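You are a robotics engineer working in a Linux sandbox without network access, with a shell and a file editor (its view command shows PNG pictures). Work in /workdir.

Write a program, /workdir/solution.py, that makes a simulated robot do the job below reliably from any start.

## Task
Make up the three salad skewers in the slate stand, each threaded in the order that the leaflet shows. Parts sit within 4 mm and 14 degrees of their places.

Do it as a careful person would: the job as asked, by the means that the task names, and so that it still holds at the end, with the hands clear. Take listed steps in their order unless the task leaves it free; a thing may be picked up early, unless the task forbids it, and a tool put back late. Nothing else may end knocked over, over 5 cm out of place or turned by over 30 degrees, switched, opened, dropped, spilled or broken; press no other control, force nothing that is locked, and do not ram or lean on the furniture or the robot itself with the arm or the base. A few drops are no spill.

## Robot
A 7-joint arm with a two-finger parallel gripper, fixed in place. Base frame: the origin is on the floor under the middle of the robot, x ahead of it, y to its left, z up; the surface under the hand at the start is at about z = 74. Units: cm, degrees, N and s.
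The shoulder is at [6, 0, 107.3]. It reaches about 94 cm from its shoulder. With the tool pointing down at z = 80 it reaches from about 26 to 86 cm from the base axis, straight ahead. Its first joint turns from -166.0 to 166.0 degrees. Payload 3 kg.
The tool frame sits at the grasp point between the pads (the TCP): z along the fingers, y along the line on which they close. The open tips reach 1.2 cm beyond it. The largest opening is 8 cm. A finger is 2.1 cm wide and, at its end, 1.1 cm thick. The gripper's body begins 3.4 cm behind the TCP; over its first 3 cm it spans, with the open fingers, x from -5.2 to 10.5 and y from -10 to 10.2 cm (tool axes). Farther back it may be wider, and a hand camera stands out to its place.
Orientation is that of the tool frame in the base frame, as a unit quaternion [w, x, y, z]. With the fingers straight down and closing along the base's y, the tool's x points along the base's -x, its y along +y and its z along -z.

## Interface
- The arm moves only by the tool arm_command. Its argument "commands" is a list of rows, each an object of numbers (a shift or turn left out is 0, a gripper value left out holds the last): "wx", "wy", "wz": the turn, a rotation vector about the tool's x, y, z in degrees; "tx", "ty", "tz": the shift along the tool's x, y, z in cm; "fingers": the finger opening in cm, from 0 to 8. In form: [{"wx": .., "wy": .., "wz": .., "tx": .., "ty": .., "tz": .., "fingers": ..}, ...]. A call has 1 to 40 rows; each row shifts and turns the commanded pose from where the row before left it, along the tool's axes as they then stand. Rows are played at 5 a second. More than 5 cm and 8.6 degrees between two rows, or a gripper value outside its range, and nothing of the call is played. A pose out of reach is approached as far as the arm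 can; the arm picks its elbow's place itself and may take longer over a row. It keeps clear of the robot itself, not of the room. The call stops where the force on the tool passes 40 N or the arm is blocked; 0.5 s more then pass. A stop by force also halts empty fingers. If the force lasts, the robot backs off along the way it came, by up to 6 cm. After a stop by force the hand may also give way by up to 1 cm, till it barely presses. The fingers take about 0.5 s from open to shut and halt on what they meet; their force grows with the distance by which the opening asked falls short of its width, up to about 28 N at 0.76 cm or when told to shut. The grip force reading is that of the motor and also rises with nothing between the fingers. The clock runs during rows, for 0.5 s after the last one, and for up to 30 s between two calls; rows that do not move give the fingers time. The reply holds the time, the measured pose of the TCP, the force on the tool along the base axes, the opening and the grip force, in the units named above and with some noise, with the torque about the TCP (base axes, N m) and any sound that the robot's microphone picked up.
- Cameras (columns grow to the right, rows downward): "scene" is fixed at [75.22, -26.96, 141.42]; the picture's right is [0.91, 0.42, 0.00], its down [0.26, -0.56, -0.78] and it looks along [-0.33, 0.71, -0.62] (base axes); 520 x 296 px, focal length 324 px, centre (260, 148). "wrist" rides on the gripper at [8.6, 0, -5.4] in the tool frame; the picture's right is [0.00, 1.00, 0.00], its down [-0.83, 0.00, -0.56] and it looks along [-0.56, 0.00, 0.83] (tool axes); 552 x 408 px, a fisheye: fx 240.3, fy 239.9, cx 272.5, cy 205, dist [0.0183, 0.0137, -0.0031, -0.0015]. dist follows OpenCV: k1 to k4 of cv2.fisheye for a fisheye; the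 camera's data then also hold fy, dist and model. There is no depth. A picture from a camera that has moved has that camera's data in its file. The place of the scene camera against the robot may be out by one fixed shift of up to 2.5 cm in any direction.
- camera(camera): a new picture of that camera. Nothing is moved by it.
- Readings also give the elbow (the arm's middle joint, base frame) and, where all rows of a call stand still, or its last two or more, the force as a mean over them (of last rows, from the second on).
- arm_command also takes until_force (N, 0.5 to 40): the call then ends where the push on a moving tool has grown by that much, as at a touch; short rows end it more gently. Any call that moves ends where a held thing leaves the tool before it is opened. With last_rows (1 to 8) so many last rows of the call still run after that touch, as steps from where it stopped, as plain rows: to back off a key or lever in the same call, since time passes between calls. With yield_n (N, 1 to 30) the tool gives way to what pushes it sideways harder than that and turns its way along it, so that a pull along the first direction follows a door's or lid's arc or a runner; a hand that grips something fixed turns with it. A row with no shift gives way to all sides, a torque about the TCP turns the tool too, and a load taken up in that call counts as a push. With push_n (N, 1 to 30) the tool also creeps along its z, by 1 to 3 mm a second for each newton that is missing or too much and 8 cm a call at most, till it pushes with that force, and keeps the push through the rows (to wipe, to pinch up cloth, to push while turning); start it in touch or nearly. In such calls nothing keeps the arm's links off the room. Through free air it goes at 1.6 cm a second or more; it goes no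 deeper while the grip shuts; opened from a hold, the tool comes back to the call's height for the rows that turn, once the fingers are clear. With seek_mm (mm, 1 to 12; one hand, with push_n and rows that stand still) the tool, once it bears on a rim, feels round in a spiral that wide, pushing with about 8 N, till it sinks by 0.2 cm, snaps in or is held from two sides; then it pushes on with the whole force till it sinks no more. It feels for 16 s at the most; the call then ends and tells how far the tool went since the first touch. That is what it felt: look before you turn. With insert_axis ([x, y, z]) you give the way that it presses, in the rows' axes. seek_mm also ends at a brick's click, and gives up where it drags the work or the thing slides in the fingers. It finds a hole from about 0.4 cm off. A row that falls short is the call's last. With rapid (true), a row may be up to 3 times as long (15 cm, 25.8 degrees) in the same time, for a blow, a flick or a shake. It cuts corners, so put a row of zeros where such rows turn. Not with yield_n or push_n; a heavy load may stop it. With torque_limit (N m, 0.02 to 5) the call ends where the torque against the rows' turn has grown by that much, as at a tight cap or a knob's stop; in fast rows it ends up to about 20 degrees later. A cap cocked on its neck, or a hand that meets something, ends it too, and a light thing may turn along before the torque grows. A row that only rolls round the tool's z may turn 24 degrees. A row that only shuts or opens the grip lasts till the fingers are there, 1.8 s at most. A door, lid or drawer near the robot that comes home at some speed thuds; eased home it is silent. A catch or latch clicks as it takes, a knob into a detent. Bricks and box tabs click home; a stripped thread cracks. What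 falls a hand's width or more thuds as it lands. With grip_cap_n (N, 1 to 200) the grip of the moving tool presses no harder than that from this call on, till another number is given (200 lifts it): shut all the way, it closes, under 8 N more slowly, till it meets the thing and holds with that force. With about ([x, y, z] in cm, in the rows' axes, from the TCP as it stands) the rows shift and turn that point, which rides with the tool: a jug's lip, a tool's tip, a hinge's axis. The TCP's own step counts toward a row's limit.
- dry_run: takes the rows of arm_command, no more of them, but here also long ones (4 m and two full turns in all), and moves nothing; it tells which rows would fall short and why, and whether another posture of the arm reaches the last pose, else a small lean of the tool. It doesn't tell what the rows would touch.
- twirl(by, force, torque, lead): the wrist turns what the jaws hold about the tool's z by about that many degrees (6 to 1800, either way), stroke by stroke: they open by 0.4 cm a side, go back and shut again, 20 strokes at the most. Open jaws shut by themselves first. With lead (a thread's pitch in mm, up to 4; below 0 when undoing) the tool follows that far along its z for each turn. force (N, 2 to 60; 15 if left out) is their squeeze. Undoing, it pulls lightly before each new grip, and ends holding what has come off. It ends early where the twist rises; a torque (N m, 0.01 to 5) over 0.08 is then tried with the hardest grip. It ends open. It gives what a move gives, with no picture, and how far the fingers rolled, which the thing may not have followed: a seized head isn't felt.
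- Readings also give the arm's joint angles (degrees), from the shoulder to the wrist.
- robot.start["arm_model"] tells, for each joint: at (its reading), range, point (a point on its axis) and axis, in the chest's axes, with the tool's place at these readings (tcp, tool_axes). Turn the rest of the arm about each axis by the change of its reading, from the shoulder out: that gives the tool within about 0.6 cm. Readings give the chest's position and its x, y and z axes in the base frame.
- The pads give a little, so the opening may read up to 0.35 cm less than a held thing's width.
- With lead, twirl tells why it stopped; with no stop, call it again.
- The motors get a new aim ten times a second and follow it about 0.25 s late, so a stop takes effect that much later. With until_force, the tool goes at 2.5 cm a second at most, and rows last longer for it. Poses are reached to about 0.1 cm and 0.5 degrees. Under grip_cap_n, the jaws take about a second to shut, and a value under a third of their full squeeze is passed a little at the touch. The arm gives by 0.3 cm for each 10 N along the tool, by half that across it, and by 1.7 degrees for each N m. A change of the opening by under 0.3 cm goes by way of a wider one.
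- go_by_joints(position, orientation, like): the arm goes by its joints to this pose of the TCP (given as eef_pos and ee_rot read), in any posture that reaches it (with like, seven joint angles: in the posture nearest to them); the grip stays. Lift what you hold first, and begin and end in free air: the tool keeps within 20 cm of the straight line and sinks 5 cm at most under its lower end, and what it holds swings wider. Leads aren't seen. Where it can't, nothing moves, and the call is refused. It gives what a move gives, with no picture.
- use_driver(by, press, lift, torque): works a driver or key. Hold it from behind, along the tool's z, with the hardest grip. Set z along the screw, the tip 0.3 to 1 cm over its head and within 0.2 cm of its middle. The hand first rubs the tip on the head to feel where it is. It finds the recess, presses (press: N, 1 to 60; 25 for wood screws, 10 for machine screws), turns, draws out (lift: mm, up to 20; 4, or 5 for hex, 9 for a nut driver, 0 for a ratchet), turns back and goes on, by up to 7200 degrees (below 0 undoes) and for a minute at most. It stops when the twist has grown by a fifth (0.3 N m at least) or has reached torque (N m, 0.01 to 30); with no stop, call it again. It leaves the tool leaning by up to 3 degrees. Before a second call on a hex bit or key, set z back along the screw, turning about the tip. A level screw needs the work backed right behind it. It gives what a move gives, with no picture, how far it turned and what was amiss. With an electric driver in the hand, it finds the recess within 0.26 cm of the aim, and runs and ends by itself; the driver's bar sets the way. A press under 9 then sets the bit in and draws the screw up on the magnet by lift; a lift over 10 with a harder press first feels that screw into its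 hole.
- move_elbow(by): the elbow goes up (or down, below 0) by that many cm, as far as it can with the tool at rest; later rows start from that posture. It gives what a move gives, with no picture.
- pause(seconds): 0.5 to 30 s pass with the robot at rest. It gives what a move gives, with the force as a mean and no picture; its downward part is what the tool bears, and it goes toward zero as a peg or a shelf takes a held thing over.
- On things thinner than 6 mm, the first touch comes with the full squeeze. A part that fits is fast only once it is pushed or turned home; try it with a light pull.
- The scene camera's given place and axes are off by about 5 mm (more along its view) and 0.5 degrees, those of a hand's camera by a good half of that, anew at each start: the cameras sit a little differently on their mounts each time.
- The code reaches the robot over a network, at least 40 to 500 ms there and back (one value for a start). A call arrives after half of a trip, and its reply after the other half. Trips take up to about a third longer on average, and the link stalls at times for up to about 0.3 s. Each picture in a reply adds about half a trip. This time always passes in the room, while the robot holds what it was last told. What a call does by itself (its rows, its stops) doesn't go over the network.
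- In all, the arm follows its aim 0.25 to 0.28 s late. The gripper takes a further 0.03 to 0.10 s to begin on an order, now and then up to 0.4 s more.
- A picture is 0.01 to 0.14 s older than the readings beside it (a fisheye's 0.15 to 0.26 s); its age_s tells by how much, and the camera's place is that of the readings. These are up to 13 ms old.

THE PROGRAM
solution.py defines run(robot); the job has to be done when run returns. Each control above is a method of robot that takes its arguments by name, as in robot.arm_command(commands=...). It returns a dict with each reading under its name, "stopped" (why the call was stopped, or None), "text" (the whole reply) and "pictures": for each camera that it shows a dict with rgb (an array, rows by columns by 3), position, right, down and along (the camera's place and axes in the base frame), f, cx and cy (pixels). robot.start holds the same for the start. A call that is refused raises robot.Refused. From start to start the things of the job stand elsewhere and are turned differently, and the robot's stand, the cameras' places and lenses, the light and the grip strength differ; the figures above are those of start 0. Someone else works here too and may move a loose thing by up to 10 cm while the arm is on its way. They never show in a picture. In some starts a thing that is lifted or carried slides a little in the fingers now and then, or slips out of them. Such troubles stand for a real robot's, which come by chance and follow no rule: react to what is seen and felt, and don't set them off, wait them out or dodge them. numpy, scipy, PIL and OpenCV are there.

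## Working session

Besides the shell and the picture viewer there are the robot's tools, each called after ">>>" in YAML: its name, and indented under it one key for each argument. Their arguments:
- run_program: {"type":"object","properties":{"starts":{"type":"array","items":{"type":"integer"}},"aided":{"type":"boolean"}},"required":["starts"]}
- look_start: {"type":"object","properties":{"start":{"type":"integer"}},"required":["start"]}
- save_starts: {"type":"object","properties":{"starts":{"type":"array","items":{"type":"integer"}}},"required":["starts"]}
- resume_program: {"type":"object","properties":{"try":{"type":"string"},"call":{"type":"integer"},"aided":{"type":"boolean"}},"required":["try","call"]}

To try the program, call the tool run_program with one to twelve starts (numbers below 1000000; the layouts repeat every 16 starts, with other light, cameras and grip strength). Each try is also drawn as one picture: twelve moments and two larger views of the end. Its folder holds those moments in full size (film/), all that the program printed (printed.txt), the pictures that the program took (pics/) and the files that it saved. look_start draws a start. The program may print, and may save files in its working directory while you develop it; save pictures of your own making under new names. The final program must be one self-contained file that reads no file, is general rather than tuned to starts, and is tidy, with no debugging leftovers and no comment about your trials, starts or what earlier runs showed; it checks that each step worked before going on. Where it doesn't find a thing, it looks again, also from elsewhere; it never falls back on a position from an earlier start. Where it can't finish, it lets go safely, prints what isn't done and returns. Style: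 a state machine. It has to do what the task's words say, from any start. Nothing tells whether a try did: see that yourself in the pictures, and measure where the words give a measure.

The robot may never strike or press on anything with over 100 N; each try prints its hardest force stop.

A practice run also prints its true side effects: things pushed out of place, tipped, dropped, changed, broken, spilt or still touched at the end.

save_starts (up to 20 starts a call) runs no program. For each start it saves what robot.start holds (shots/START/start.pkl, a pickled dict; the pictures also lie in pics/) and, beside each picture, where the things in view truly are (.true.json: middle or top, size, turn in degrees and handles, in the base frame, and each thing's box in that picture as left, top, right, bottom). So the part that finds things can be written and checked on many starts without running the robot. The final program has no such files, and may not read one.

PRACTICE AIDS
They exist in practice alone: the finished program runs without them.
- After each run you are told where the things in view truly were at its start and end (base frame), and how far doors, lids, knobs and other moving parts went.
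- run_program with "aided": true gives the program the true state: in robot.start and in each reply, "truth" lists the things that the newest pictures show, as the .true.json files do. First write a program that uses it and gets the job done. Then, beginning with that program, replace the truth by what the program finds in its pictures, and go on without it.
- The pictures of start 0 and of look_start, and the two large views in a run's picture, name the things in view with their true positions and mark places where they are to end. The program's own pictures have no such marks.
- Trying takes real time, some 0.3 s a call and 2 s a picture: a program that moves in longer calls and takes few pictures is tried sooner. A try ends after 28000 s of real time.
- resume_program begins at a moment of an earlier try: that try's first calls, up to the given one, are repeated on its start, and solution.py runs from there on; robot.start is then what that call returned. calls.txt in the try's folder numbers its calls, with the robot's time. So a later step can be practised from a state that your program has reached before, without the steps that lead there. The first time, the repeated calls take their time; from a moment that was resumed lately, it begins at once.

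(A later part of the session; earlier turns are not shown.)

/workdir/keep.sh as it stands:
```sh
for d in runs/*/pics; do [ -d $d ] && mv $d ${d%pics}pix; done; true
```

>>> run_program:
  starts: [592,593,594,595,596,597,598,599,600,601,602,603]
  aided: true

```text
start 592: the program ran to its end; ended at 533 s after 242 calls; force stops 0; side effects: none; picture: runs/051_start592/film.png
truly, at the start (base frame, cm): steel skewer middle [12.4, 61.1, 82.5], turned 69.0 degrees; steel skewer middle [14.0, 65.3, 82.5], turned 69.0 degrees; steel skewer middle [15.6, 69.5, 82.5], turned 69.0 degrees; cucumber chunk middle [55.6, 50.1, 75.9], turned -80.0 degrees; cheese cube middle [79.0, 36.8, 75.0], turned 164.0 degrees; cherry tomato middle [54.7, 39.3, 76.3], turned -171.0 degrees; carrot chunk middle [50.8, 14.7, 74.6], turned -68.0 degrees; black olive middle [49.4, 41.1, 76.2], turned -125.0 degrees; carrot chunk middle [63.3, 12.8, 74.6], turned -3.0 degrees; cherry tomato middle [45.6, 34.4, 76.3], turned -79.0 degrees; cucumber chunk middle [72.0, 48.1, 74.7], turned 110.0 degrees; black olive middle [42.9, 24.3, 75.0], turned 156.0 degrees; cheese cube middle [41.9, 54.2, 75.0], turned 12.0 degrees; cheese cube middle [55.9, 18.4, 76.2], turned -35.0 degrees; black olive middle [55.9, 27.8, 76.2], turned 175.0 degrees; carrot chunk middle [39.3, 28.4, 75.2], turned -42.0 degrees
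truly, at the end (base frame, cm): steel skewer middle [31.8, 53.1, 82.5], turned -45.0 degrees; steel skewer middle [26.1, 58.7, 82.5], turned -45.0 degrees; steel skewer middle [37.5, 47.4, 82.5], turned 135.0 degrees; cucumber chunk middle [55.6, 50.1, 75.9], turned -80.0 degrees; cheese cube middle [79.0, 36.8, 75.0], turned 164.0 degrees; cherry tomato middle [54.7, 39.3, 76.3], turned -171.0 degrees; carrot chunk middle [50.8, 14.7, 74.6], turned -68.0 degrees; black olive middle [49.4, 41.1, 76.2], turned -125.0 degrees; carrot chunk middle [63.3, 12.8, 74.6], turned -3.0 degrees; cherry tomato middle [45.6, 34.4, 76.3], turned -79.0 degrees; cucumber chunk middle [72.0, 48.1, 74.7], turned 110.0 degrees; black olive middle [42.9, 24.3, 75.0], turned 156.0 degrees; cheese cube middle [41.9, 54.2, 75.0], turned 12.0 degrees; cheese cube middle [55.9, 18.4, 76.2], turned -35.0 degrees; black olive middle [55.9, 27.8, 76.2], turned 175.0 degrees; carrot chunk middle [39.3, 28.4, 75.2], turned -42.0 degrees
[69] plant_skewer: a move was stopped: injected slip 1
[126] replant_skewer: a move was stopped: stopped in row 8: the held thing left the tool; the co 2
ALL THREE

start 593: the program ran to its end; ended at 602 s after 293 calls; force stops 0; side effects: none; picture: runs/051_start593/film.png
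truly, at the start (base frame, cm): steel skewer middle [1.0, 75.4, 82.5], turned 64.0 degrees; steel skewer middle [2.9, 79.5, 82.5], turned 64.0 degrees; steel skewer middle [4.9, 83.5, 82.5], turned 64.0 degrees; cucumber chunk middle [33.2, 63.7, 74.7], turned 146.0 degrees; cheese cube middle [28.7, 38.7, 75.0], turned 171.0 degrees; cherry tomato middle [50.3, 40.0, 76.3], turned 110.0 degrees; carrot chunk middle [33.5, 75.4, 74.6], turned -33.0 degrees; black olive middle [41.1, 27.6, 75.0], turned -70.0 degrees; carrot chunk middle [43.5, 40.9, 75.8], turned 8.0 degrees; cherry tomato middle [40.0, 56.3, 76.3], turned -42.0 degrees; cucumber chunk middle [35.6, 42.0, 75.9], turned 125.0 degrees; black olive middle [61.1, 38.6, 76.2], turned 155.0 degrees; cheese cube middle [64.0, 51.3, 75.0], turned 92.0 degrees; cheese cube middle [57.5, 48.7, 76.2], turned -30.0 degrees; black olive middle [49.0, 58.1, 76.2], turned 115.0 degrees; carrot chunk middle [61.9, 46.7, 75.8], turned 177.0 degrees
truly, at the end (base frame, cm): steel skewer middle [26.9, 57.9, 82.5], turned -43.0 degrees; steel skewer middle [15.5, 69.3, 82.5], turned 135.0 degrees; steel skewer middle [21.2, 63.6, 82.5], turned -45.0 degrees; cucumber chunk middle [33.2, 63.7, 74.7], turned 146.0 degrees; cheese cube middle [28.7, 38.7, 75.0], turned 171.0 degrees; cherry tomato middle [50.3, 40.0, 76.3], turned 110.0 degrees; carrot chunk middle [33.5, 75.4, 74.6], turned -33.0 degrees; black olive middle [41.1, 27.6, 75.0], turned -70.0 degrees; carrot chunk middle [43.5, 40.9, 75.8], turned 8.0 degrees; cherry tomato middle [40.0, 56.3, 76.3], turned -42.0 degrees; cucumber chunk middle [35.6, 42.0, 75.9], turned 125.0 degrees; black olive middle [61.1, 38.6, 76.2], turned 155.0 degrees;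 cheese cube middle [64.0, 51.3, 75.0], turned 92.0 degrees; cheese cube middle [57.5, 48.7, 76.2], turned -30.0 degrees; black olive middle [49.0, 58.1, 76.2], turned 115.0 degrees; carrot chunk middle [61.9, 46.7, 75.8], turned 177.0 degrees
[63] plant_skewer: a move was stopped: injected slip 1
ALL THREE

start 594: the program ran to its end; ended at 422 s after 239 calls; force stops 0; side effects: none; picture: runs/051_start594/film.png
truly, at the start (base frame, cm): steel skewer middle [9.5, 71.8, 82.5], turned 11.0 degrees; cucumber chunk middle [54.9, 16.1, 75.9], turned 70.0 degrees; cheese cube middle [45.5, 53.5, 75.0], turned -128.0 degrees; cherry tomato middle [75.1, 35.8, 75.1], turned -163.0 degrees; carrot chunk middle [23.3, 67.8, 74.6], turned -1.0 degrees; black olive middle [14.7, 48.5, 75.0], turned 75.0 degrees; carrot chunk middle [50.9, 44.4, 75.8], turned -163.0 degrees; cherry tomato middle [37.3, 55.6, 75.1], turned 167.0 degrees; cucumber chunk middle [35.3, 33.2, 75.9], turned -160.0 degrees; black olive middle [60.2, 44.8, 76.2], turned -57.0 degrees; cheese cube middle [65.1, 33.1, 76.2], turned -140.0 degrees; cheese cube middle [43.2, 49.3, 75.0], turned 172.0 degrees; black olive middle [25.7, 32.5, 75.0], turned 118.0 degrees; carrot chunk middle [38.2, 23.4, 75.3], turned 126.0 degrees; cucumber chunk middle [61.0, 51.8, 74.7], turned 69.0 degrees; cherry tomato middle [67.9, 42.7, 75.1], turned 1.0 degrees
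truly, at the end (base frame, cm): steel skewer middle [24.8, 53.0, 82.5], turned 135.0 degrees; steel skewer middle [19.1, 58.7, 82.5], turned -45.0 degrees; steel skewer middle [30.4, 47.4, 82.5], turned -45.0 degrees; cucumber chunk middle [54.9, 16.1, 75.9], turned 70.0 degrees; cheese cube middle [45.5, 53.5, 75.0], turned -128.0 degrees; cherry tomato middle [75.1, 35.8, 75.1], turned -163.0 degrees; carrot chunk middle [23.3, 67.8, 74.6], turned -1.0 degrees; black olive middle [14.7, 48.5, 75.0], turned 75.0 degrees; carrot chunk middle [50.9, 44.4, 75.8], turned -163.0 degrees; cherry tomato middle [37.3, 55.6, 75.1], turned 167.0 degrees; cucumber chunk middle [35.3, 33.2, 75.9], turned -160.0 degrees; black olive middle [60.2, 44.8, 76.2], turned -57.0 degrees; cheese cube middle [65.1, 33.1, 76.2], turned -140.0 degrees; cheese cube middle [43.2, 49.3, 75.0], turned 172.0 degrees; black olive middle [25.7, 32.5, 75.0], turned 118.0 degrees; carrot chunk middle [38.2, 23.4, 75.3], turned 126.0 degrees
[72] plant_skewer: a move was stopped: injected slip 1
[119] lay_skewer: no skewer shows there 2
ALL THREE

start 595: the program ran to its end; ended at 641 s after 317 calls; force stops 0; side effects: none; picture: runs/051_start595/film.png
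truly, at the start (base frame, cm): steel skewer middle [4.9, 76.8, 82.5], turned 42.0 degrees; steel skewer middle [8.3, 79.8, 82.5], turned 42.0 degrees; steel skewer middle [11.7, 82.8, 82.5], turned 42.0 degrees; cucumber chunk middle [65.1, 33.0, 75.9], turned 44.0 degrees; cheese cube middle [55.7, 48.9, 76.2], turned 134.0 degrees; cherry tomato middle [21.3, 53.0, 75.1], turned -166.0 degrees; carrot chunk middle [66.1, 62.4, 74.6], turned 115.0 degrees; black olive middle [41.4, 24.3, 75.0], turned 68.0 degrees; carrot chunk middle [53.4, 37.0, 75.8], turned 56.0 degrees; cherry tomato middle [40.7, 48.2, 76.3], turned -61.0 degrees; cucumber chunk middle [35.7, 42.8, 75.9], turned -146.0 degrees; black olive middle [37.1, 29.8, 75.0], turned -109.0 degrees; cheese cube middle [69.9, 34.3, 75.0], turned 98.0 degrees; cheese cube middle [49.2, 48.1, 76.2], turned -93.0 degrees; black olive middle [45.3, 32.2, 76.2], turned -177.0 degrees; carrot chunk middle [24.9, 46.4, 74.6], turned 104.0 degrees
truly, at the end (base frame, cm): steel skewer middle [30.4, 54.5, 82.5], turned -45.0 degrees; steel skewer middle [19.1, 65.8, 82.5], turned 134.0 degrees; steel skewer middle [24.7, 60.1, 82.5], turned -45.0 degrees; cucumber chunk middle [65.1, 33.0, 75.9], turned 44.0 degrees; cheese cube middle [55.7, 48.9, 76.2], turned 134.0 degrees; cherry tomato middle [21.3, 53.0, 75.1], turned -166.0 degrees; carrot chunk middle [66.1, 62.4, 74.6], turned 115.0 degrees; black olive middle [41.4, 24.3, 75.0], turned 68.0 degrees; carrot chunk middle [53.4, 37.0, 75.8], turned 56.0 degrees; cherry tomato middle [40.7, 48.2, 76.3], turned -61.0 degrees; cucumber chunk middle [35.7, 42.8, 75.9], turned -146.0 degrees; black olive middle [37.1, 29.8, 75.0], turned -109.0 degrees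; cheese cube middle [69.9, 34.3, 75.0], turned 98.0 degrees; cheese cube middle [49.2, 48.1, 76.2], turned -93.0 degrees; black olive middle [45.3, 32.2, 76.2], turned -177.0 degrees; carrot chunk middle [24.9, 46.4, 74.6], turned 104.0 degrees
[62] plant_skewer: a move was stopped: injected slip 1
[111] lay_skewer: no skewer shows there 2
ALL THREE

start 596: the program ran to its end; ended at 341 s after 202 calls; force stops 0; side effects: none; picture: runs/051_start596/film.png
truly, at the start (base frame, cm): steel skewer middle [-2.0, 71.3, 82.5], turned 77.0 degrees; steel skewer middle [-1.0, 75.7, 82.5], turned 77.0 degrees; steel skewer middle [0.1, 80.1, 82.5], turned 77.0 degrees; cucumber chunk middle [26.5, 54.9, 74.7], turned 20.0 degrees; cheese cube middle [24.3, 61.2, 75.0], turned -30.0 degrees; cherry tomato middle [23.9, 28.4, 75.2], turned 140.0 degrees; carrot chunk middle [45.5, 20.9, 75.8], turned 37.0 degrees; black olive middle [28.7, 60.1, 75.0], turned -140.0 degrees; carrot chunk middle [67.8, 46.2, 74.6], turned -83.0 degrees; cherry tomato middle [65.5, 28.7, 75.1], turned -127.0 degrees; cucumber chunk middle [36.1, 61.4, 74.7], turned -57.0 degrees; black olive middle [34.2, 50.4, 76.2], turned 152.0 degrees; cheese cube middle [48.7, 52.5, 75.0], turned 86.0 degrees; cheese cube middle [32.5, 20.9, 75.0], turned 2.0 degrees; black olive middle [36.3, 30.8, 76.2], turned -105.0 degrees; carrot chunk middle [33.8, 34.1, 75.8], turned 144.0 degrees
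truly, at the end (base frame, cm): steel skewer middle [8.5, 62.2, 82.5], turned 135.0 degrees; steel skewer middle [14.2, 56.6, 82.5], turned 135.0 degrees; steel skewer middle [19.8, 50.9, 82.5], turned -45.0 degrees; cucumber chunk middle [26.5, 54.9, 74.7], turned 20.0 degrees; cheese cube middle [24.3, 61.2, 75.0], turned -30.0 degrees; cherry tomato middle [23.9, 28.4, 75.2], turned 140.0 degrees; carrot chunk middle [45.5, 20.9, 75.8], turned 37.0 degrees; black olive middle [28.7, 60.1, 75.0], turned -140.0 degrees; carrot chunk middle [67.8, 46.2, 74.6], turned -83.0 degrees; cherry tomato middle [65.5, 28.7, 75.1], turned -127.0 degrees; cucumber chunk middle [36.1, 61.4, 74.7], turned -57.0 degrees; black olive middle [34.2, 50.4, 76.2], turned 152.0 degrees; cheese cube middle [48.7, 52.5, 75.0], turned 86.0 degrees; cheese cube middle [32.5, 20.9, 75.0], turned 2.0 degrees; black olive middle [36.3, 30.8, 76.2], turned -105.0 degrees; carrot chunk middle [33.8, 34.1, 75.8], turned 144.0 degrees
[126] plant_skewer: a move was stopped: injected slip 1
ALL THREE

start 597: the program ran to its end; ended at 372 s after 207 calls; force stops 0; side effects: none; picture: runs/051_start597/film.png
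truly, at the start (base frame, cm): steel skewer middle [1.5, 71.5, 82.5], turned 31.0 degrees; steel skewer middle [5.3, 73.8, 82.5], turned 31.0 degrees; steel skewer middle [9.2, 76.0, 82.5], turned 31.0 degrees; cucumber chunk middle [70.6, 34.5, 74.7], turned 124.0 degrees; cheese cube middle [52.2, 20.2, 76.2], turned 103.0 degrees; cherry tomato middle [68.1, 40.4, 75.1], turned -107.0 degrees; carrot chunk middle [57.3, 27.7, 75.8], turned -88.0 degrees; black olive middle [35.5, 37.9, 76.2], turned -29.0 degrees; carrot chunk middle [45.1, 30.3, 75.8], turned 141.0 degrees; cherry tomato middle [46.1, 54.9, 76.3], turned 13.0 degrees; cucumber chunk middle [64.6, 49.5, 74.7], turned 40.0 degrees; black olive middle [42.8, 16.8, 74.9], turned 132.0 degrees; cheese cube middle [39.0, 20.6, 75.0], turned 53.0 degrees; cheese cube middle [54.4, 47.3, 76.2], turned -129.0 degrees; black olive middle [34.2, 48.1, 75.0], turned 179.0 degrees; carrot chunk middle [63.1, 57.0, 74.6], turned 165.0 degrees
truly, at the end (base frame, cm): steel skewer middle [21.2, 56.6, 82.5], turned 135.0 degrees; steel skewer middle [15.5, 62.2, 82.5], turned -45.0 degrees; steel skewer middle [26.9, 50.9, 82.5], turned -45.0 degrees; cucumber chunk middle [70.6, 34.5, 74.7], turned 124.0 degrees; cheese cube middle [52.2, 20.2, 76.2], turned 103.0 degrees; cherry tomato middle [68.1, 40.4, 75.1], turned -107.0 degrees; carrot chunk middle [57.3, 27.7, 75.8], turned -88.0 degrees; black olive middle [35.5, 37.9, 76.2], turned -29.0 degrees; carrot chunk middle [45.1, 30.3, 75.8], turned 141.0 degrees; cherry tomato middle [46.1, 54.9, 76.3], turned 13.0 degrees; cucumber chunk middle [64.6, 49.5, 74.7], turned 40.0 degrees; black olive middle [42.8, 16.8, 74.9], turned 132.0 degrees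; cheese cube middle [39.0, 20.6, 75.0], turned 53.0 degrees; cheese cube middle [54.4, 47.3, 76.2], turned -129.0 degrees; black olive middle [34.2, 48.1, 75.0], turned 179.0 degrees; cucumber chunk middle [33.7, 55.9, 74.7], turned -87.0 degrees
[65] plant_skewer: a move was stopped: injected slip 1
ALL THREE

start 598: the program ran to its end; ended at 721 s after 398 calls; force stops 0; side effects: none; picture: runs/051_start598/film.png
truly, at the start (base frame, cm): steel skewer middle [2.8, 71.7, 82.5], turned 73.0 degrees; steel skewer middle [4.2, 76.0, 82.5], turned 73.0 degrees; steel skewer middle [5.5, 80.2, 82.5], turned 73.0 degrees; cucumber chunk middle [39.1, 46.1, 75.9], turned 20.0 degrees; cheese cube middle [11.1, 41.1, 75.0], turned -65.0 degrees; cherry tomato middle [28.2, 24.3, 75.1], turned 116.0 degrees; carrot chunk middle [37.7, 30.3, 75.8], turned 167.0 degrees; black olive middle [40.7, 25.1, 76.2], turned 70.0 degrees; carrot chunk middle [16.2, 44.2, 74.6], turned -158.0 degrees; cherry tomato middle [27.9, 68.9, 75.1], turned 25.0 degrees; cucumber chunk middle [57.9, 41.9, 74.7], turned 135.0 degrees; black olive middle [34.6, 57.8, 75.0], turned 109.0 degrees; cheese cube middle [34.7, 36.7, 76.2], turned 116.0 degrees; cheese cube middle [36.7, 53.0, 76.2], turned -67.0 degrees; black olive middle [39.9, 35.5, 76.2], turned -26.0 degrees; carrot chunk middle [28.0, 41.6, 75.8], turned -52.0 degrees
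truly, at the end (base frame, cm): steel skewer middle [8.2, 65.8, 80.4], turned 48.0 degrees; steel skewer middle [8.5, 62.2, 82.5], turned -44.0 degrees; steel skewer middle [5.5, 80.2, 82.5], turned 73.0 degrees; cucumber chunk middle [39.1, 46.1, 75.9], turned 20.0 degrees; cheese cube middle [11.1, 41.1, 75.0], turned -65.0 degrees; cherry tomato middle [28.2, 24.3, 75.1], turned 116.0 degrees; carrot chunk middle [37.7, 30.3, 75.8], turned 167.0 degrees; black olive middle [40.7, 25.1, 76.2], turned 70.0 degrees; carrot chunk middle [16.2, 44.2, 74.6], turned -158.0 degrees; cherry tomato middle [27.9, 68.9, 75.1], turned 25.0 degrees; cucumber chunk middle [57.9, 41.9, 74.7], turned 135.0 degrees; black olive middle [34.6, 57.8, 75.0], turned 109.0 degrees; cheese cube middle [34.7, 36.7, 76.2], turned 116.0 degrees; cheese cube middle [36.7, 53.0, 76.2], turned -67.0 degrees; black olive middle [39.9, 35.5, 76.2], turned -26.0 degrees; carrot chunk middle [28.0, 41.6, 75.8], turned -52.0 degrees
[67] plant_skewer: a move was stopped: injected slip 1
[84] find_skewer: the fallen skewer doesn't show 2
GAVE UP

start 599: the program ran to its end; ended at 302 s after 168 calls; force stops 0; side effects: none; picture: runs/051_start599/film.png
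truly, at the start (base frame, cm): steel skewer middle [44.9, 59.2, 82.5], turned 16.0 degrees; steel skewer middle [49.2, 60.5, 82.5], turned 16.0 degrees; steel skewer middle [53.5, 61.7, 82.5], turned 16.0 degrees; cucumber chunk middle [61.7, 8.9, 75.9], turned 167.0 degrees; cheese cube middle [54.8, 32.3, 75.0], turned 61.0 degrees; cherry tomato middle [34.8, 26.7, 75.1], turned -65.0 degrees; carrot chunk middle [43.2, -17.2, 75.8], turned 130.0 degrees; black olive middle [57.8, -11.4, 76.2], turned 32.0 degrees; carrot chunk middle [36.2, -16.5, 75.8], turned 51.0 degrees; cherry tomato middle [38.8, -6.9, 76.3], turned 18.0 degrees; cucumber chunk middle [67.2, -12.8, 74.7], turned 78.0 degrees; black olive middle [46.1, -10.9, 76.2], turned -100.0 degrees; cheese cube middle [34.2, 22.1, 75.0], turned -164.0 degrees; cheese cube middle [50.0, -7.1, 76.2], turned 115.0 degrees; black olive middle [53.5, -14.2, 76.2], turned -73.0 degrees; carrot chunk middle [57.9, 16.6, 74.6], turned -113.0 degrees
truly, at the end (base frame, cm): steel skewer middle [45.0, 43.0, 82.5], turned -90.0 degrees; steel skewer middle [45.0, 35.0, 82.5], turned 88.0 degrees; steel skewer middle [45.0, 27.0, 82.5], turned 89.0 degrees; cucumber chunk middle [61.7, 8.9, 75.9], turned 167.0 degrees; cheese cube middle [54.8, 32.3, 75.0], turned 61.0 degrees; cherry tomato middle [34.8, 26.7, 75.1], turned -65.0 degrees; carrot chunk middle [43.2, -17.2, 75.8], turned 130.0 degrees; black olive middle [57.8, -11.4, 76.2], turned 32.0 degrees; carrot chunk middle [36.2, -16.5, 75.8], turned 51.0 degrees; cherry tomato middle [38.8, -6.9, 76.3], turned 18.0 degrees; cucumber chunk middle [67.2, -12.8, 74.7], turned 78.0 degrees; black olive middle [46.1, -10.9, 76.2], turned -100.0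 degrees; cheese cube middle [34.2, 22.1, 75.0], turned -164.0 degrees; cheese cube middle [50.0, -7.1, 76.2], turned 115.0 degrees; black olive middle [53.5, -14.2, 76.2], turned -73.0 degrees; carrot chunk middle [57.9, 16.6, 74.6], turned -113.0 degrees
[63] plant_skewer: a move was stopped: injected slip 1
ALL THREE

start 600: the program ran to its end; ended at 435 s after 218 calls; force stops 0; side effects: none; picture: runs/051_start600/film.png
truly, at the start (base frame, cm): steel skewer middle [10.2, 59.0, 82.5], turned 38.0 degrees; steel skewer middle [13.7, 61.8, 82.5], turned 38.0 degrees; steel skewer middle [17.2, 64.5, 82.5], turned 38.0 degrees; cucumber chunk middle [44.2, 53.0, 74.7], turned 98.0 degrees; cheese cube middle [53.2, 11.6, 76.2], turned 128.0 degrees; cherry tomato middle [38.0, 38.7, 75.3], turned -18.0 degrees; carrot chunk middle [52.4, 31.7, 75.8], turned 149.0 degrees; black olive middle [36.8, 50.6, 75.0], turned 107.0 degrees; carrot chunk middle [57.0, 20.1, 75.8], turned 154.0 degrees; cherry tomato middle [54.7, 47.2, 76.3], turned -40.0 degrees; cucumber chunk middle [78.6, 33.8, 74.7], turned -68.0 degrees; black olive middle [65.4, 12.2, 74.9], turned 43.0 degrees; cheese cube middle [35.2, 25.0, 75.0], turned 140.0 degrees; cheese cube middle [46.1, 14.3, 75.0], turned 99.0 degrees; black olive middle [67.1, 27.6, 76.2], turned 93.0 degrees; carrot chunk middle [55.4, 39.4, 75.8], turned 128.0 degrees
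truly, at the end (base frame, cm): steel skewer middle [22.6, 55.2, 82.5], turned -45.0 degrees; steel skewer middle [33.9, 43.8, 82.5], turned -45.0 degrees; steel skewer middle [28.1, 49.4, 82.5], turned -45.0 degrees; cucumber chunk middle [44.2, 53.0, 74.7], turned 98.0 degrees; cheese cube middle [53.2, 11.6, 76.2], turned 128.0 degrees; cherry tomato middle [38.0, 38.7, 75.3], turned -18.0 degrees; carrot chunk middle [52.4, 31.7, 75.8], turned 149.0 degrees; black olive middle [36.8, 50.6, 75.0], turned 107.0 degrees; carrot chunk middle [57.0, 20.1, 75.8], turned 154.0 degrees; cherry tomato middle [54.7, 47.2, 76.3], turned -40.0 degrees; cucumber chunk middle [78.6, 33.8, 74.7], turned -68.0 degrees; black olive middle [65.4, 12.2, 74.9], turned 43.0 degrees; cheese cube middle [35.2, 25.0, 75.0], turned 140.0 degrees; cheese cube middle [46.1, 14.3, 75.0], turned 99.0 degrees; black olive middle [67.1, 27.6, 76.2], turned 93.0 degrees; carrot chunk middle [55.4, 39.4, 75.8], turned 128.0 degrees
[104] plant_skewer: a move was stopped: injected slip 1
ALL THREE

start 601: the program ran to its end; ended at 394 s after 229 calls; force stops 0; side effects: none; picture: runs/051_start601/film.png
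truly, at the start (base frame, cm): steel skewer middle [20.1, 72.0, 82.5], turned 40.0 degrees; steel skewer middle [23.5, 74.9, 82.5], turned 40.0 degrees; steel skewer middle [26.9, 77.8, 82.5], turned 40.0 degrees; cucumber chunk middle [51.0, 20.2, 75.9], turned 33.0 degrees; cheese cube middle [45.2, 50.8, 75.0], turned -145.0 degrees; cherry tomato middle [42.3, 60.1, 75.1], turned -59.0 degrees; carrot chunk middle [63.4, 27.9, 75.8], turned 105.0 degrees; black olive middle [54.9, 15.8, 76.2], turned 127.0 degrees; carrot chunk middle [69.8, 51.0, 74.6], turned 118.0 degrees; cherry tomato middle [57.8, 32.2, 76.3], turned 54.0 degrees; cucumber chunk middle [61.2, 17.7, 75.9], turned 87.0 degrees; black olive middle [54.9, 48.9, 76.2], turned 6.0 degrees; cheese cube middle [44.8, 22.3, 75.0], turned -112.0 degrees; cheese cube middle [80.7, 30.2, 75.0], turned 112.0 degrees; black olive middle [60.7, 46.0, 76.2], turned 171.0 degrees; carrot chunk middle [30.4, 42.1, 74.6], turned -9.0 degrees
truly, at the end (base frame, cm): steel skewer middle [37.5, 47.4, 82.5], turned -45.0 degrees; steel skewer middle [26.1, 58.7, 82.5], turned -45.0 degrees; steel skewer middle [31.8, 53.0, 82.5], turned 134.0 degrees; cucumber chunk middle [51.0, 20.2, 75.9], turned 33.0 degrees; cheese cube middle [45.2, 50.8, 75.0], turned -145.0 degrees; cherry tomato middle [42.3, 60.1, 75.1], turned -59.0 degrees; carrot chunk middle [63.4, 27.9, 75.8], turned 105.0 degrees; black olive middle [54.9, 15.8, 76.2], turned 127.0 degrees; carrot chunk middle [69.8, 51.0, 74.6], turned 118.0 degrees; cherry tomato middle [57.8, 32.2, 76.3], turned 54.0 degrees; cucumber chunk middle [61.2, 17.7, 75.9], turned 87.0 degrees; black olive middle [54.9, 48.9, 76.2], turned 6.0 degrees;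 cheese cube middle [44.8, 22.3, 75.0], turned -112.0 degrees; cheese cube middle [80.7, 30.2, 75.0], turned 112.0 degrees; black olive middle [60.7, 46.0, 76.2], turned 171.0 degrees; carrot chunk middle [30.4, 42.1, 74.6], turned -9.0 degrees
[69] plant_skewer: a move was stopped: injected slip 1
ALL THREE

start 602: the program ran to its end; ended at 826 s after 433 calls; force stops 0; side effects: skewer is still touched; picture: runs/051_start602/film.png
truly, at the start (base frame, cm): steel skewer middle [14.0, 73.3, 82.5], turned 73.0 degrees; cucumber chunk middle [31.6, 65.4, 74.7], turned -131.0 degrees; cheese cube middle [33.9, 39.5, 75.0], turned -29.0 degrees; cherry tomato middle [44.9, 54.8, 75.1], turned 118.0 degrees; carrot chunk middle [54.9, 25.3, 75.8], turned -112.0 degrees; black olive middle [52.3, 54.2, 74.9], turned 33.0 degrees; carrot chunk middle [22.2, 51.1, 74.6], turned 101.0 degrees; cherry tomato middle [55.9, 48.9, 76.3], turned 121.0 degrees; cucumber chunk middle [36.3, 60.8, 74.7], turned 116.0 degrees; black olive middle [60.1, 19.3, 76.2], turned 37.0 degrees; cheese cube middle [71.4, 38.0, 76.2], turned 119.0 degrees; cheese cube middle [72.9, 33.6, 76.2], turned 162.0 degrees; black olive middle [50.4, 23.0, 76.2], turned -60.0 degrees; carrot chunk middle [38.0, 35.6, 75.8], turned -111.0 degrees; cucumber chunk middle [66.6, 35.0, 75.9], turned 148.0 degrees; cherry tomato middle [48.0, 44.3, 76.3], turned 110.0 degrees
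truly, at the end (base frame, cm): steel skewer middle [34.2, 50.9, 87.9], turned 136.0 degrees; steel skewer middle [28.2, 56.6, 82.5], turned 135.0 degrees; cucumber chunk middle [31.6, 65.4, 74.7], turned -131.0 degrees; cheese cube middle [33.9, 39.5, 75.0], turned -29.0 degrees; cherry tomato middle [44.9, 54.8, 75.1], turned 118.0 degrees; carrot chunk middle [22.2, 51.1, 74.6], turned 101.0 degrees; cucumber chunk middle [36.3, 60.8, 74.7], turned 116.0 degrees; cheese cube middle [71.4, 38.0, 76.2], turned 119.0 degrees; cheese cube middle [72.9, 33.6, 76.2], turned 162.0 degrees; carrot chunk middle [38.0, 35.6, 75.8], turned -111.0 degrees; cucumber chunk middle [66.6, 35.0, 75.9], turned 148.0 degrees; slate stand middle [28.3, 56.6, 75.7], turned -45.0 degrees; white garnish board middle [55.1, 34.3, 74.6], turned -47.0 degrees; white skewer holder middle [14.1, 73.2, 75.7], turned 73.0 degrees; skewer leaflet middle [54.2, 79.6, 87.3], turned -55.0 degrees
[102] plant_skewer: a move was stopped: injected slip 1
[153] lay_skewer: no skewer shows there 2
GAVE UP

start 603: the program ran to its end; ended at 499 s after 277 calls; force stops 0; side effects: none; picture: runs/051_start603/film.png
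truly, at the start (base frame, cm): steel skewer middle [11.9, 69.3, 82.5], turned 79.0 degrees; steel skewer middle [12.7, 73.7, 82.5], turned 79.0 degrees; steel skewer middle [13.6, 78.1, 82.5], turned 79.0 degrees; cucumber chunk middle [43.9, 58.3, 74.7], turned -47.0 degrees; cheese cube middle [53.7, 52.3, 76.2], turned -137.0 degrees; cherry tomato middle [68.2, 20.3, 75.2], turned -85.0 degrees; carrot chunk middle [67.7, 30.1, 75.8], turned 178.0 degrees; black olive middle [55.0, 32.1, 76.2], turned 140.0 degrees; carrot chunk middle [59.5, 16.0, 74.6], turned 33.0 degrees; cherry tomato middle [50.4, 59.6, 75.1], turned 156.0 degrees; cucumber chunk middle [62.8, 43.0, 75.9], turned -136.0 degrees; black olive middle [78.3, 44.0, 75.0], turned -132.0 degrees; cheese cube middle [51.1, 48.4, 76.2], turned 50.0 degrees; cheese cube middle [60.3, 27.1, 76.2], turned -2.0 degrees; black olive middle [75.0, 33.7, 75.0], turned -115.0 degrees; carrot chunk middle [60.2, 54.4, 75.8], turned -40.0 degrees
truly, at the end (base frame, cm): steel skewer middle [60.4, 23.8, 75.3], turned -135.0 degrees; cucumber chunk middle [43.9, 58.3, 74.7], turned -47.0 degrees; cherry tomato middle [68.1, 20.3, 75.2], turned -86.0 degrees; carrot chunk middle [67.7, 30.0, 75.8], turned 178.0 degrees; black olive middle [55.0, 32.1, 76.2], turned 140.0 degrees; carrot chunk middle [59.5, 16.0, 74.6], turned 33.0 degrees; cucumber chunk middle [62.8, 43.0, 75.9], turned -136.0 degrees; black olive middle [78.3, 44.0, 75.0], turned -132.0 degrees; cheese cube middle [51.1, 48.4, 76.2], turned 50.0 degrees; cheese cube middle [60.3, 27.1, 76.2], turned -2.0 degrees; black olive middle [75.0, 33.7, 75.0], turned -115.0 degrees; carrot chunk middle [60.2, 54.4, 75.8], turned -40.0 degrees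; cucumber chunk middle [49.7, 28.4, 75.9], turned 169.0 degrees; cherry tomato middle [51.4, 39.5, 76.3], turned -136.0 degrees; white garnish board middle [58.3, 39.9, 74.6], turned -45.0 degrees; jam pot middle [87.0, 12.0, 75.3], turned -45.0 degrees
[142] plant_skewer: a move was stopped: injected slip 1
[221] replant_skewer: the held thing touches too early 2
GAVE UP
```

```bash
cd /workdir; sh keep.sh; cp final_047.py solution.py; cp -r src src_051; for n in 598 602 603 592 594 595; do echo "== $n"; sed -n '/INJECT/,$p' runs/051_start$n/dbg.txt | grep -v "ring\|survey\|near\|skewer \[" | cut -c1-150; done
```

```text
== 598
[67 p18] INJECT 0 [ 5.67 66.95 95.73]
[67 p18] !! plant_skewer: a move was stopped: injected slip
[84 p23] !! find_skewer: the fallen skewer doesn't show
[130 p37] candidate 0.16 [ 5.44 66.97 81.4 ] [ 0.02 -0.21  0.98] [-0.15 -0.97 -0.21]
[139 p40] close 0.13 [ 5.14 69.41 70.43] [ 0.01  0.2  -0.98] [-0.27 -0.94 -0.2 ] 1
[139 p40] !! find_skewer: the fallen skewer doesn't show
[156 p45] candidate 0.18 [ 5.8  67.   81.85] [ 0.08 -0.19  0.98] [-0.96  0.26  0.13]
[165 p48] close 0.11 [ 5.14 67.86 78.9 ] [-0.02  0.28 -0.96] [-0.28 -0.92 -0.26] 1
[165 p48] !! find_skewer: the fallen skewer doesn't show
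[225 p63] slide 0.07
[235 p64] feel 0.00 0.00 0.00 2.33 2.33
[243 p66] planted 0
[258 p71] !! find_skewer: the fallen skewer doesn't show
[274 p76] candidate 0.19 [ 5.25 67.31 79.44] [-0.02 -0.24  0.97] [-0.8  -0.57 -0.16]
[274 p76] candidate 0.16 [ 4.26 75.89 77.35] [0.31 0.95 0.  ] [-0.13  0.04 -0.99]
[283 p79] close 0.24 [ 5.15 67.41 79.2 ] [-0.04 -0.23  0.97] [-0.4  -0.89 -0.23] 1
[293 p82] !! find_skewer: the fallen skewer doesn't show
[341 p96] candidate 0.25 [ 5.44 67.36 79.64] [ 0.02 -0.24  0.97] [-0.15 -0.96 -0.23]
[350 p99] close 0.14 [ 5.16 69.01 73.23] [ 0.02  0.23 -0.97] [-0.27 -0.94 -0.22] 1
[350 p99] !! find_skewer: the fallen skewer doesn't show
[367 p104] candidate 0.17 [ 5.6  67.34 79.95] [ 0.08 -0.2   0.98] [-0.15 -0.97 -0.18]
[376 p107] close 0.15 [ 4.92 68.43 76.  ] [ 0.03 -0.16  0.99] [-1.    0.01  0.03] 1
[376 p107] !! find_skewer: the fallen skewer doesn't show
== 602
[102 p24] INJECT 1 [ 28.42  56.19 100.9 ]
[102 p24] !! plant_skewer: a move was stopped: injected slip
[119 p29] candidate 0.45 [23.51 61.98 77.92] [-0.67  0.74 -0.08] [-0.32 -0.18  0.93]
[119 p29] candidate 0.27 [28.42 55.98 79.86] [ 0.56 -0.75  0.34] [ 0.24 -0.25 -0.94]
[119 p29] candidate 0.26 [25.8  59.51 78.23] [ 0.77 -0.63 -0.09] [-0.15 -0.32  0.94]
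[119 p29] candidate 0.23 [21.37 42.08 74.34] [-0.7   0.72 -0.04] [-0.66 -0.66 -0.35]
[128 p32] close 0.46 [23.49 61.94 77.77] [-0.67  0.74 -0.07] [ 0.12  0.02 -0.99] 3
[130 p32] pick [ 27.54  57.53  79.24 132.54   0.  ] 2.70 4.01 1.43
[135 p32] gap 0.23 [27.57 57.48 78.98]
[138 p32] lay [ 61.5   30.34  76.47 -47.67   4.01]
[153 p35] close 0.22 [71.83 19.56 74.23] [ 0.68 -0.73 -0.06] [-0.17 -0.08 -0.98] 3
[153 p35] !! lay_skewer: no skewer shows there
[171 p40] candidate 0.51 [65.88 26.14 75.36] [ 0.67 -0.74  0.  ] [-0.26 -0.23  0.94]
[171 p40] candidate 0.15 [66.32 26.04 81.75] [-0.12  0.21  0.97] [-0.83  0.52 -0.21]
[171 p40] candidate 0.21 [59.32 17.17 76.03] [-0.75 -0.59 -0.3 ] [-0.04 -0.42  0.91]
[171 p40] candidate 0.30 [65.64 44.57 76.23] [-0.79  0.52  0.33] [-0.03 -0.56  0.83]
[180 p43] close 0.58 [65.93 26.02 75.43] [ 0.67 -0.74 -0.09] [-0.1   0.03 -0.99] 3
[182 p43] pick [ 68.61  23.07  75.65 -47.69  -5.  ] 1.80 0.20 11.45
[189 p43] gap 0.17 [68.59 22.99 75.42]
[193 p43] lay [ 68.3   22.84  76.41 -48.01   0.37]
[206 p46] close 0.23 [66.49 25.   74.52] [-0.68  0.73  0.04] [-0.13 -0.17  0.98] 3
[206 p46] !! lay_skewer: no skewer shows there
[233 p48] slide -0.00
[244 p49] feel 0.00 0.00 0.00 2.41 2.40
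[253 p51] planted 1
[269 p56] candidate 0.50 [65.58 26.09 75.16] [-0.66  0.75  0.04] [-0.07  0.   -1.  ]
[269 p56] candidate 0.17 [67.14 24.06 79.26] [ 0.01 -0.12  0.99] [-0.93 -0.37 -0.04]
[269 p56] candidate 0.20 [59.48 17.17 76.29] [0.76 0.56 0.32] [-0.2  -0.26  0.95]
[269 p56] candidate 0.24 [67.04 44.81 74.27] [ 0.68 -0.72 -0.11] [-0.26 -0.38  0.89]
[269 p56] candidate 0.25 [63.59 47.07 75.89] [-0.76  0.56  0.31] [-0.22 -0.68  0.69]
[278 p59] close 0.51 [66.61 24.99 75.3 ] [ 0.64 -0.77 -0.06] [-0.22 -0.26  0.94] 2
[281 p59] pick [ 69.17  21.92  75.74 -50.25 -45.  ] 1.80 nan 11.50
[285 p59] gap 0.15 [69.12 21.73 75.59]
[289 p60] hover 45.11 [34.05 51.18 90.79] [([34.2, 51.1, 89.5], 134.0, 5, 15.0)] -45.12
[294 p60] feel 0.00 0.00 0.00 -1.29 2.40
[295 p60] !! replant_skewer: the held thing touches too early
[300 p60] lay [ 66.91  21.44  76.79 -47.55 -44.89]
[317 p63] close 0.54 [63.32 25.5  75.55] [-0.68  0.72  0.1 ] [-0.2  -0.05 -0.98] 2
[320 p63] pick [ 60.58  28.39  76.55 133.43   5.  ] 1.80 -0.84 11.56
[324 p63] gap 0.23 [60.64 28.39 76.51]
[327 p63] lay [ 68.32  22.85  76.42 -47.73  -0.92]
[343 p66] close 0.49 [65.65 25.99 75.64] [-0.66  0.74  0.13] [-0.13  0.06 -0.99] 3
[346 p66] pick [ 64.32  27.46  76.49 132.05   5.  ] 1.80 -2.57 9.58
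[352 p66] gap 0.18 [64.3 27.5 76.5]
[355 p66] lay [ 67.04  24.24  76.44 -47.98  -2.39]
[370 p69] close 0.46 [65.87 25.67 75.39] [ 0.67 -0.74 -0.04] [-0.06 -0.   -1.  ] 2
[373 p69] pick [ 68.57  22.71  75.74 -47.69 -45.  ] 1.80 nan 11.50
[376 p69] gap 0.18 [68.63 22.67 75.59]
[381 p69] slide 0.20
[386 p70] hover 44.97 [34.14 50.99 90.96] [([34.2, 50.9, 91.0], 136.0, 5, 15.0)] -45.12
[395 p70] feel 0.00 0.00 0.00 0.03 2.40
[400 p70] feel 0.15 0.00 0.00 0.09 2.40
[406 p70] feel -0.15 0.00 0.00 0.08 2.40
[417 p70] feel 0.00 0.14 0.00 0.13 2.40
[426 p70] feel 0.00 -0.14 0.00 0.05 2.40
== 603
[142 p28] INJECT 2 [ 18.08  73.38 107.93]
[142 p28] !! plant_skewer: a move was stopped: injected slip
[159 p33] candidate 0.47 [ 4.55 78.48 75.89] [-0.96  0.13 -0.25] [-0.17 -0.97  0.17]
[159 p33] candidate 0.22 [12.98 73.58 77.7 ] [0.21 0.97 0.07] [-0.18  0.11 -0.98]
[159 p33] candidate 0.24 [ 7.76 78.03 77.38] [ 0.87 -0.14  0.46] [-0.45  0.11  0.89]
[169 p36] close 0.50 [ 4.35 78.61 75.69] [-0.95  0.16 -0.26] [-0.14 -0.99 -0.09] 2
[172 p36] pick [  6.26  78.29  76.29 170.62  -5.  ] 1.80 9.84 5.48
[174 p36] gap 0.15 [ 6.27 78.37 76.07]
[178 p36] lay [ 69.88  35.4   76.56 -60.32   9.89]
[192 p39] close 0.32 [71.21 33.53 75.06] [ 0.51 -0.86 -0.01] [-0.86 -0.51 -0.09] 3
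[196 p39] pick [ 74.26  28.36  76.23 -59.45 -50.  ] 1.80 nan 13.50
[199 p39] gap 0.13 [74.2  28.53 76.51]
[205 p39] slide -1.65
[210 p40] hover 40.25 [37.48 54.38 90.9 ] [([36.5, 53.4, 88.8], 140.0, 13, 14.7)] -44.89
[220 p40] feel 0.00 0.00 0.00 -2.05 2.38
[221 p40] !! replant_skewer: the held thing touches too early
[226 p40] lay [ 72.98  30.02  76.78 -60.02 -49.75]
[239 p43] close 0.60 [70.14 35.17 75.3 ] [ 0.5  -0.87 -0.02] [-0.82 -0.48  0.3 ] 3
[242 p43] pick [ 70.14  35.17  76.4  119.92   0.  ] 1.80 0.00 7.50
[247 p43] gap 0.14 [70.22 35.22 76.42]
[250 p43] lay [56.23 22.62 76.42 89.9  -0.21]
[264 p46] close 0.57 [56.36 22.98 75.26] [-0. -1. -0.] [-1.    0.   -0.01] 3
[266 p46] pick [56.36 20.98 76.4  89.92  0.  ] 1.80 0.00 9.50
[270 p46] gap 0.16 [56.4  20.83 76.41]
[273 p46] lay [ 62.12  22.05  76.41 134.57  -0.08]
== 592
[69 p19] INJECT 0 [17.58 60.12 95.71]
[69 p19] !! plant_skewer: a move was stopped: injected slip
[87 p24] candidate 0.48 [22.46 59.21 77.58] [ 0.98 -0.17  0.  ] [-0.16 -0.92 -0.36]
[87 p24] candidate 0.37 [26.07 58.77 77.53] [-0.99  0.13  0.06] [-0.06  0.02 -1.  ]
[87 p24] candidate 0.20 [30.16 57.72 77.67] [ 0.96 -0.28  0.  ] [-0.08 -0.28 -0.96]
[97 p27] close 0.56 [22.58 59.16 77.64] [ 0.98 -0.18 -0.  ] [-0.17 -0.96 -0.23] 3
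[99 p27] pick [ 24.55  58.81  78.69 169.82   0.  ] 1.80 -0.08 9.50
[102 p27] gap 0.16 [24.54 58.82 78.6 ]
[105 p27] lay [ 67.73  20.8   76.4  135.52   0.04]
[118 p30] close 0.52 [66.32 22.15 75.22] [ 0.72 -0.69  0.01] [-0.51 -0.53 -0.68] 3
[121 p30] pick [ 69.2   19.37  75.74 -44.02 -40.  ] 1.80 nan 11.50
[123 p30] gap 0.18 [69.23 19.39 75.6 ]
[126 p30] !! replant_skewer: a move was stopped: stopped in row 8: the held thing left the tool; the commanded pose is now the measured one
[143 p35] candidate 0.54 [66.29 21.98 75.23] [ 0.69 -0.72  0.  ] [-0.71 -0.68  0.17]
[143 p35] candidate 0.37 [62.88 15.61 75.67] [-0.76 -0.59 -0.27] [-0.04 -0.38  0.93]
[143 p35] candidate 0.30 [74.79 27.51 75.46] [-0.63 -0.74  0.24] [-0.17 -0.17 -0.97]
[154 p38] close 0.65 [66.28 21.97 75.29] [ 0.7  -0.71 -0.01] [-0.71 -0.7  -0.09] 3
[156 p38] pick [ 69.09  19.13  75.74 -45.24 -45.  ] 1.80 nan 11.50
[158 p38] gap 0.18 [69.06 19.14 75.6 ]
[164 p38] slide 0.18
[169 p39] hover 45.15 [31.61 52.99 90.99] [([31.6, 53.0, 91.0], -45.0, 1, 15.0)] -44.67
[178 p39] feel 0.00 0.00 0.00 2.40 2.37
[186 p41] planted 1
[207 p44] feel 0.00 0.00 0.00 2.37 2.37
[215 p46] planted 0
[234 p49] feel 0.00 0.00 0.00 2.35 2.37
[242 p51] planted 2
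== 594
[72 p19] INJECT 0 [19.1  58.42 95.73]
[72 p19] !! plant_skewer: a move was stopped: injected slip
[89 p24] candidate 0.47 [24.09 64.11 76.08] [ 0.63  0.69 -0.36] [-0.78  0.51 -0.37]
[89 p24] candidate 0.23 [28.93 51.56 77.08] [ 0.33 -0.94  0.07] [-0.08 -0.11 -0.99]
[89 p24] candidate 0.23 [21.29 72.44 74.44] [-0.14  0.98 -0.12] [ 0.25 -0.09 -0.96]
[89 p24] candidate 0.22 [21.41 73.76 79.26] [0.07 0.05 1.  ] [ 0.25 -0.97  0.03]
[89 p24] candidate 0.15 [20.8  76.06 74.46] [-0.09  0.98  0.15] [-0.18  0.14 -0.97]
[98 p27] close 0.54 [23.99 63.96 76.33] [ 0.63  0.7  -0.33] [-0.77  0.51 -0.38] 3
[100 p27] pick [23.36 63.27 76.75 47.74 -5.  ] 1.80 14.55 6.47
[103 p27] gap 0.18 [23.44 63.36 76.41]
[106 p27] lay [ 60.21  24.08  76.62 -44.72  14.48]
[119 p30] close 0.22 [61.22 22.7  74.61] [-0.71  0.7   0.02] [-0.14 -0.11 -0.98] 3
[119 p30] !! lay_skewer: no skewer shows there
[137 p35] candidate 0.59 [60.36 23.54 75.46] [ 0.72 -0.69  0.  ] [-0.57 -0.59 -0.58]
[137 p35] candidate 0.21 [62.47 21.6  78.39] [ 0.16 -0.12  0.98] [-0.61 -0.79  0.  ]
[137 p35] candidate 0.23 [56.03 15.27 77.23] [-0.71 -0.54 -0.45] [-0.23 -0.43  0.87]
[137 p35] candidate 0.26 [71.34 31.19 74.96] [0.67 0.74 0.05] [-0.16  0.21 -0.97]
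[137 p35] candidate 0.17 [51.08 11.67 74.89] [-0.81 -0.56 -0.16] [-0.1  -0.13  0.99]
[137 p35] candidate 0.16 [73.67 33.57 77.19] [0.6  0.63 0.5 ] [-0.38 -0.33  0.86]
[147 p38] close 0.61 [60.62 23.28 75.25] [ 0.71 -0.7  -0.01] [-0.69 -0.7   0.17] 3
[149 p38] pick [ 63.46  20.46  75.74 -44.79 -45.  ] 1.80 nan 11.50
[154 p38] gap 0.16 [63.53 20.35 75.67]
[160 p38] slide 0.44
[164 p39] hover 44.73 [24.78 52.9  90.88] [([24.8, 52.9, 90.9], 135.0, 0, 15.0)] -44.88
[167 p39] feel 0.00 0.00 0.00 2.39 2.38
[175 p41] planted 1
[196 p44] feel 0.00 0.00 0.00 2.34 2.38
[206 p46] planted 0
[231 p49] feel 0.00 0.00 0.00 2.33 2.38
[239 p51] planted 2
== 595
[62 p18] INJECT 0 [10.72 72.34 95.7 ]
[62 p18] !! plant_skewer: a move was stopped: injected slip
[79 p23] candidate 0.48 [11.7  65.85 74.  ] [ 0.34 -0.94  0.  ] [-0.9  -0.33  0.28]
[79 p23] candidate 0.24 [15.89 82.36 79.14] [ 0.1  -0.09  0.99] [ 0.7  -0.71 -0.13]
[79 p23] candidate 0.19 [13.98 64.42 77.4 ] [-0.53  0.7  -0.48] [ 0.24 -0.42 -0.88]
[79 p23] candidate 0.21 [ 6.73 56.9  74.24] [-0.72  0.69 -0.09] [ 0.04 -0.09 -1.  ]
[88 p26] close 0.65 [11.64 65.69 74.14] [ 0.35 -0.94 -0.01] [-0.9  -0.33  0.29] 3
[91 p26] pick [  9.92  70.38  75.2  110.2    0.  ] 2.70 0.00 2.50
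[95 p26] gap 1.07 [ 9.93 70.42 75.22]
[98 p26] lay [ 48.57  25.9   76.41 134.81   0.12]
[111 p29] close 0.19 [52.04 22.12 74.68] [-0.7   0.71 -0.04] [ 0.   -0.05 -1.  ] 3
[111 p29] !! lay_skewer: no skewer shows there
[133 p34] candidate 0.52 [51.99 22.51 75.09] [ 0.72 -0.69 -0.08] [-0.69 -0.69 -0.21]
[133 p34] candidate 0.39 [59.73 26.77 74.71] [0.7  0.71 0.08] [-0.   -0.11  0.99]
[133 p34] candidate 0.15 [34.75 28.13 78.56] [-0.1   0.08  0.99] [-0.99  0.02 -0.11]
[145 p37] close 0.66 [52.02 22.33 75.31] [ 0.71 -0.71 -0.01] [-0.67 -0.66 -0.34] 2
[148 p37] pick [ 54.84  19.5   75.74 -45.11 -45.  ] 1.80 nan 11.50
[150 p37] gap 0.16 [54.82 19.52 75.62]
[153 p37] !! replant_skewer: a move was stopped: stopped in row 1: the held thing left the tool; the commanded pose is now the measured one
[171 p42] candidate 0.32 [59.33 26.32 75.14] [-0.7  -0.7   0.12] [ 0.07 -0.24 -0.97]
[171 p42] candidate 0.28 [49.68 13.86 74.13] [-0.72  0.69  0.05] [-0.15 -0.09 -0.98]
[171 p42] candidate 0.20 [52.34 22.12 75.06] [ 0.69 -0.72  0.  ] [ 0.07  0.06 -1.  ]
[171 p42] candidate 0.22 [64.92 31.82 74.99] [-0.7  -0.7  -0.14] [ 0.28 -0.45  0.85]
[171 p42] candidate 0.23 [37.16 25.77 78.24] [-0.13  0.05  0.99] [-0.98  0.15 -0.13]
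[171 p42] candidate 0.22 [67.32 34.43 74.3 ] [-0.69 -0.72 -0.06] [ 0.26 -0.17 -0.95]
[180 p45] close 0.15 [61.16 28.2  74.02] [0.72 0.7  0.02] [ 0.22 -0.19 -0.96] 2
[191 p48] close 0.42 [51.04 12.94 73.87] [-0.71  0.71 -0.  ] [-0.41 -0.41  0.82] 3
[194 p48] pick [ 49.63  14.36  75.2  134.87   0.  ] 1.80 0.00 9.50
[199 p48] gap 0.02 [49.67 14.34 75.23]
[200 p48] !! take_lying: the fingers missed the skewer
[227 p50] slide 0.07
[235 p51] feel 0.00 0.00 0.00 2.27 2.33
[243 p53] planted 0
[260 p58] candidate 0.61 [52.   22.41 75.15] [ 0.69 -0.72  0.  ] [-0.64 -0.62 -0.46]
[260 p58] candidate 0.32 [61.69 28.8  75.16] [-0.73 -0.68  0.09] [-0.29  0.19 -0.94]
[260 p58] candidate 0.35 [67.44 34.38 74.79] [0.71 0.71 0.05] [ 0.24 -0.17 -0.96]
[269 p61] close 0.61 [51.97 22.38 75.27] [ 0.7  -0.71 -0.  ] [-0.68 -0.67  0.3 ] 2
[272 p61] pick [ 54.77  19.52  75.74 -45.57 -45.  ] 1.80 nan 11.50
[275 p61] gap 0.15 [54.82 19.45 75.61]
[280 p62] hover 44.87 [30.38 54.63 90.83] [([30.4, 54.6, 90.8], -46.0, 0, 15.0)] -45.22
[283 p62] feel 0.00 0.00 0.00 2.32 2.33
[291 p64] planted 2
[309 p67] feel 0.00 0.00 0.00 2.31 2.33
[317 p69] planted 1
```

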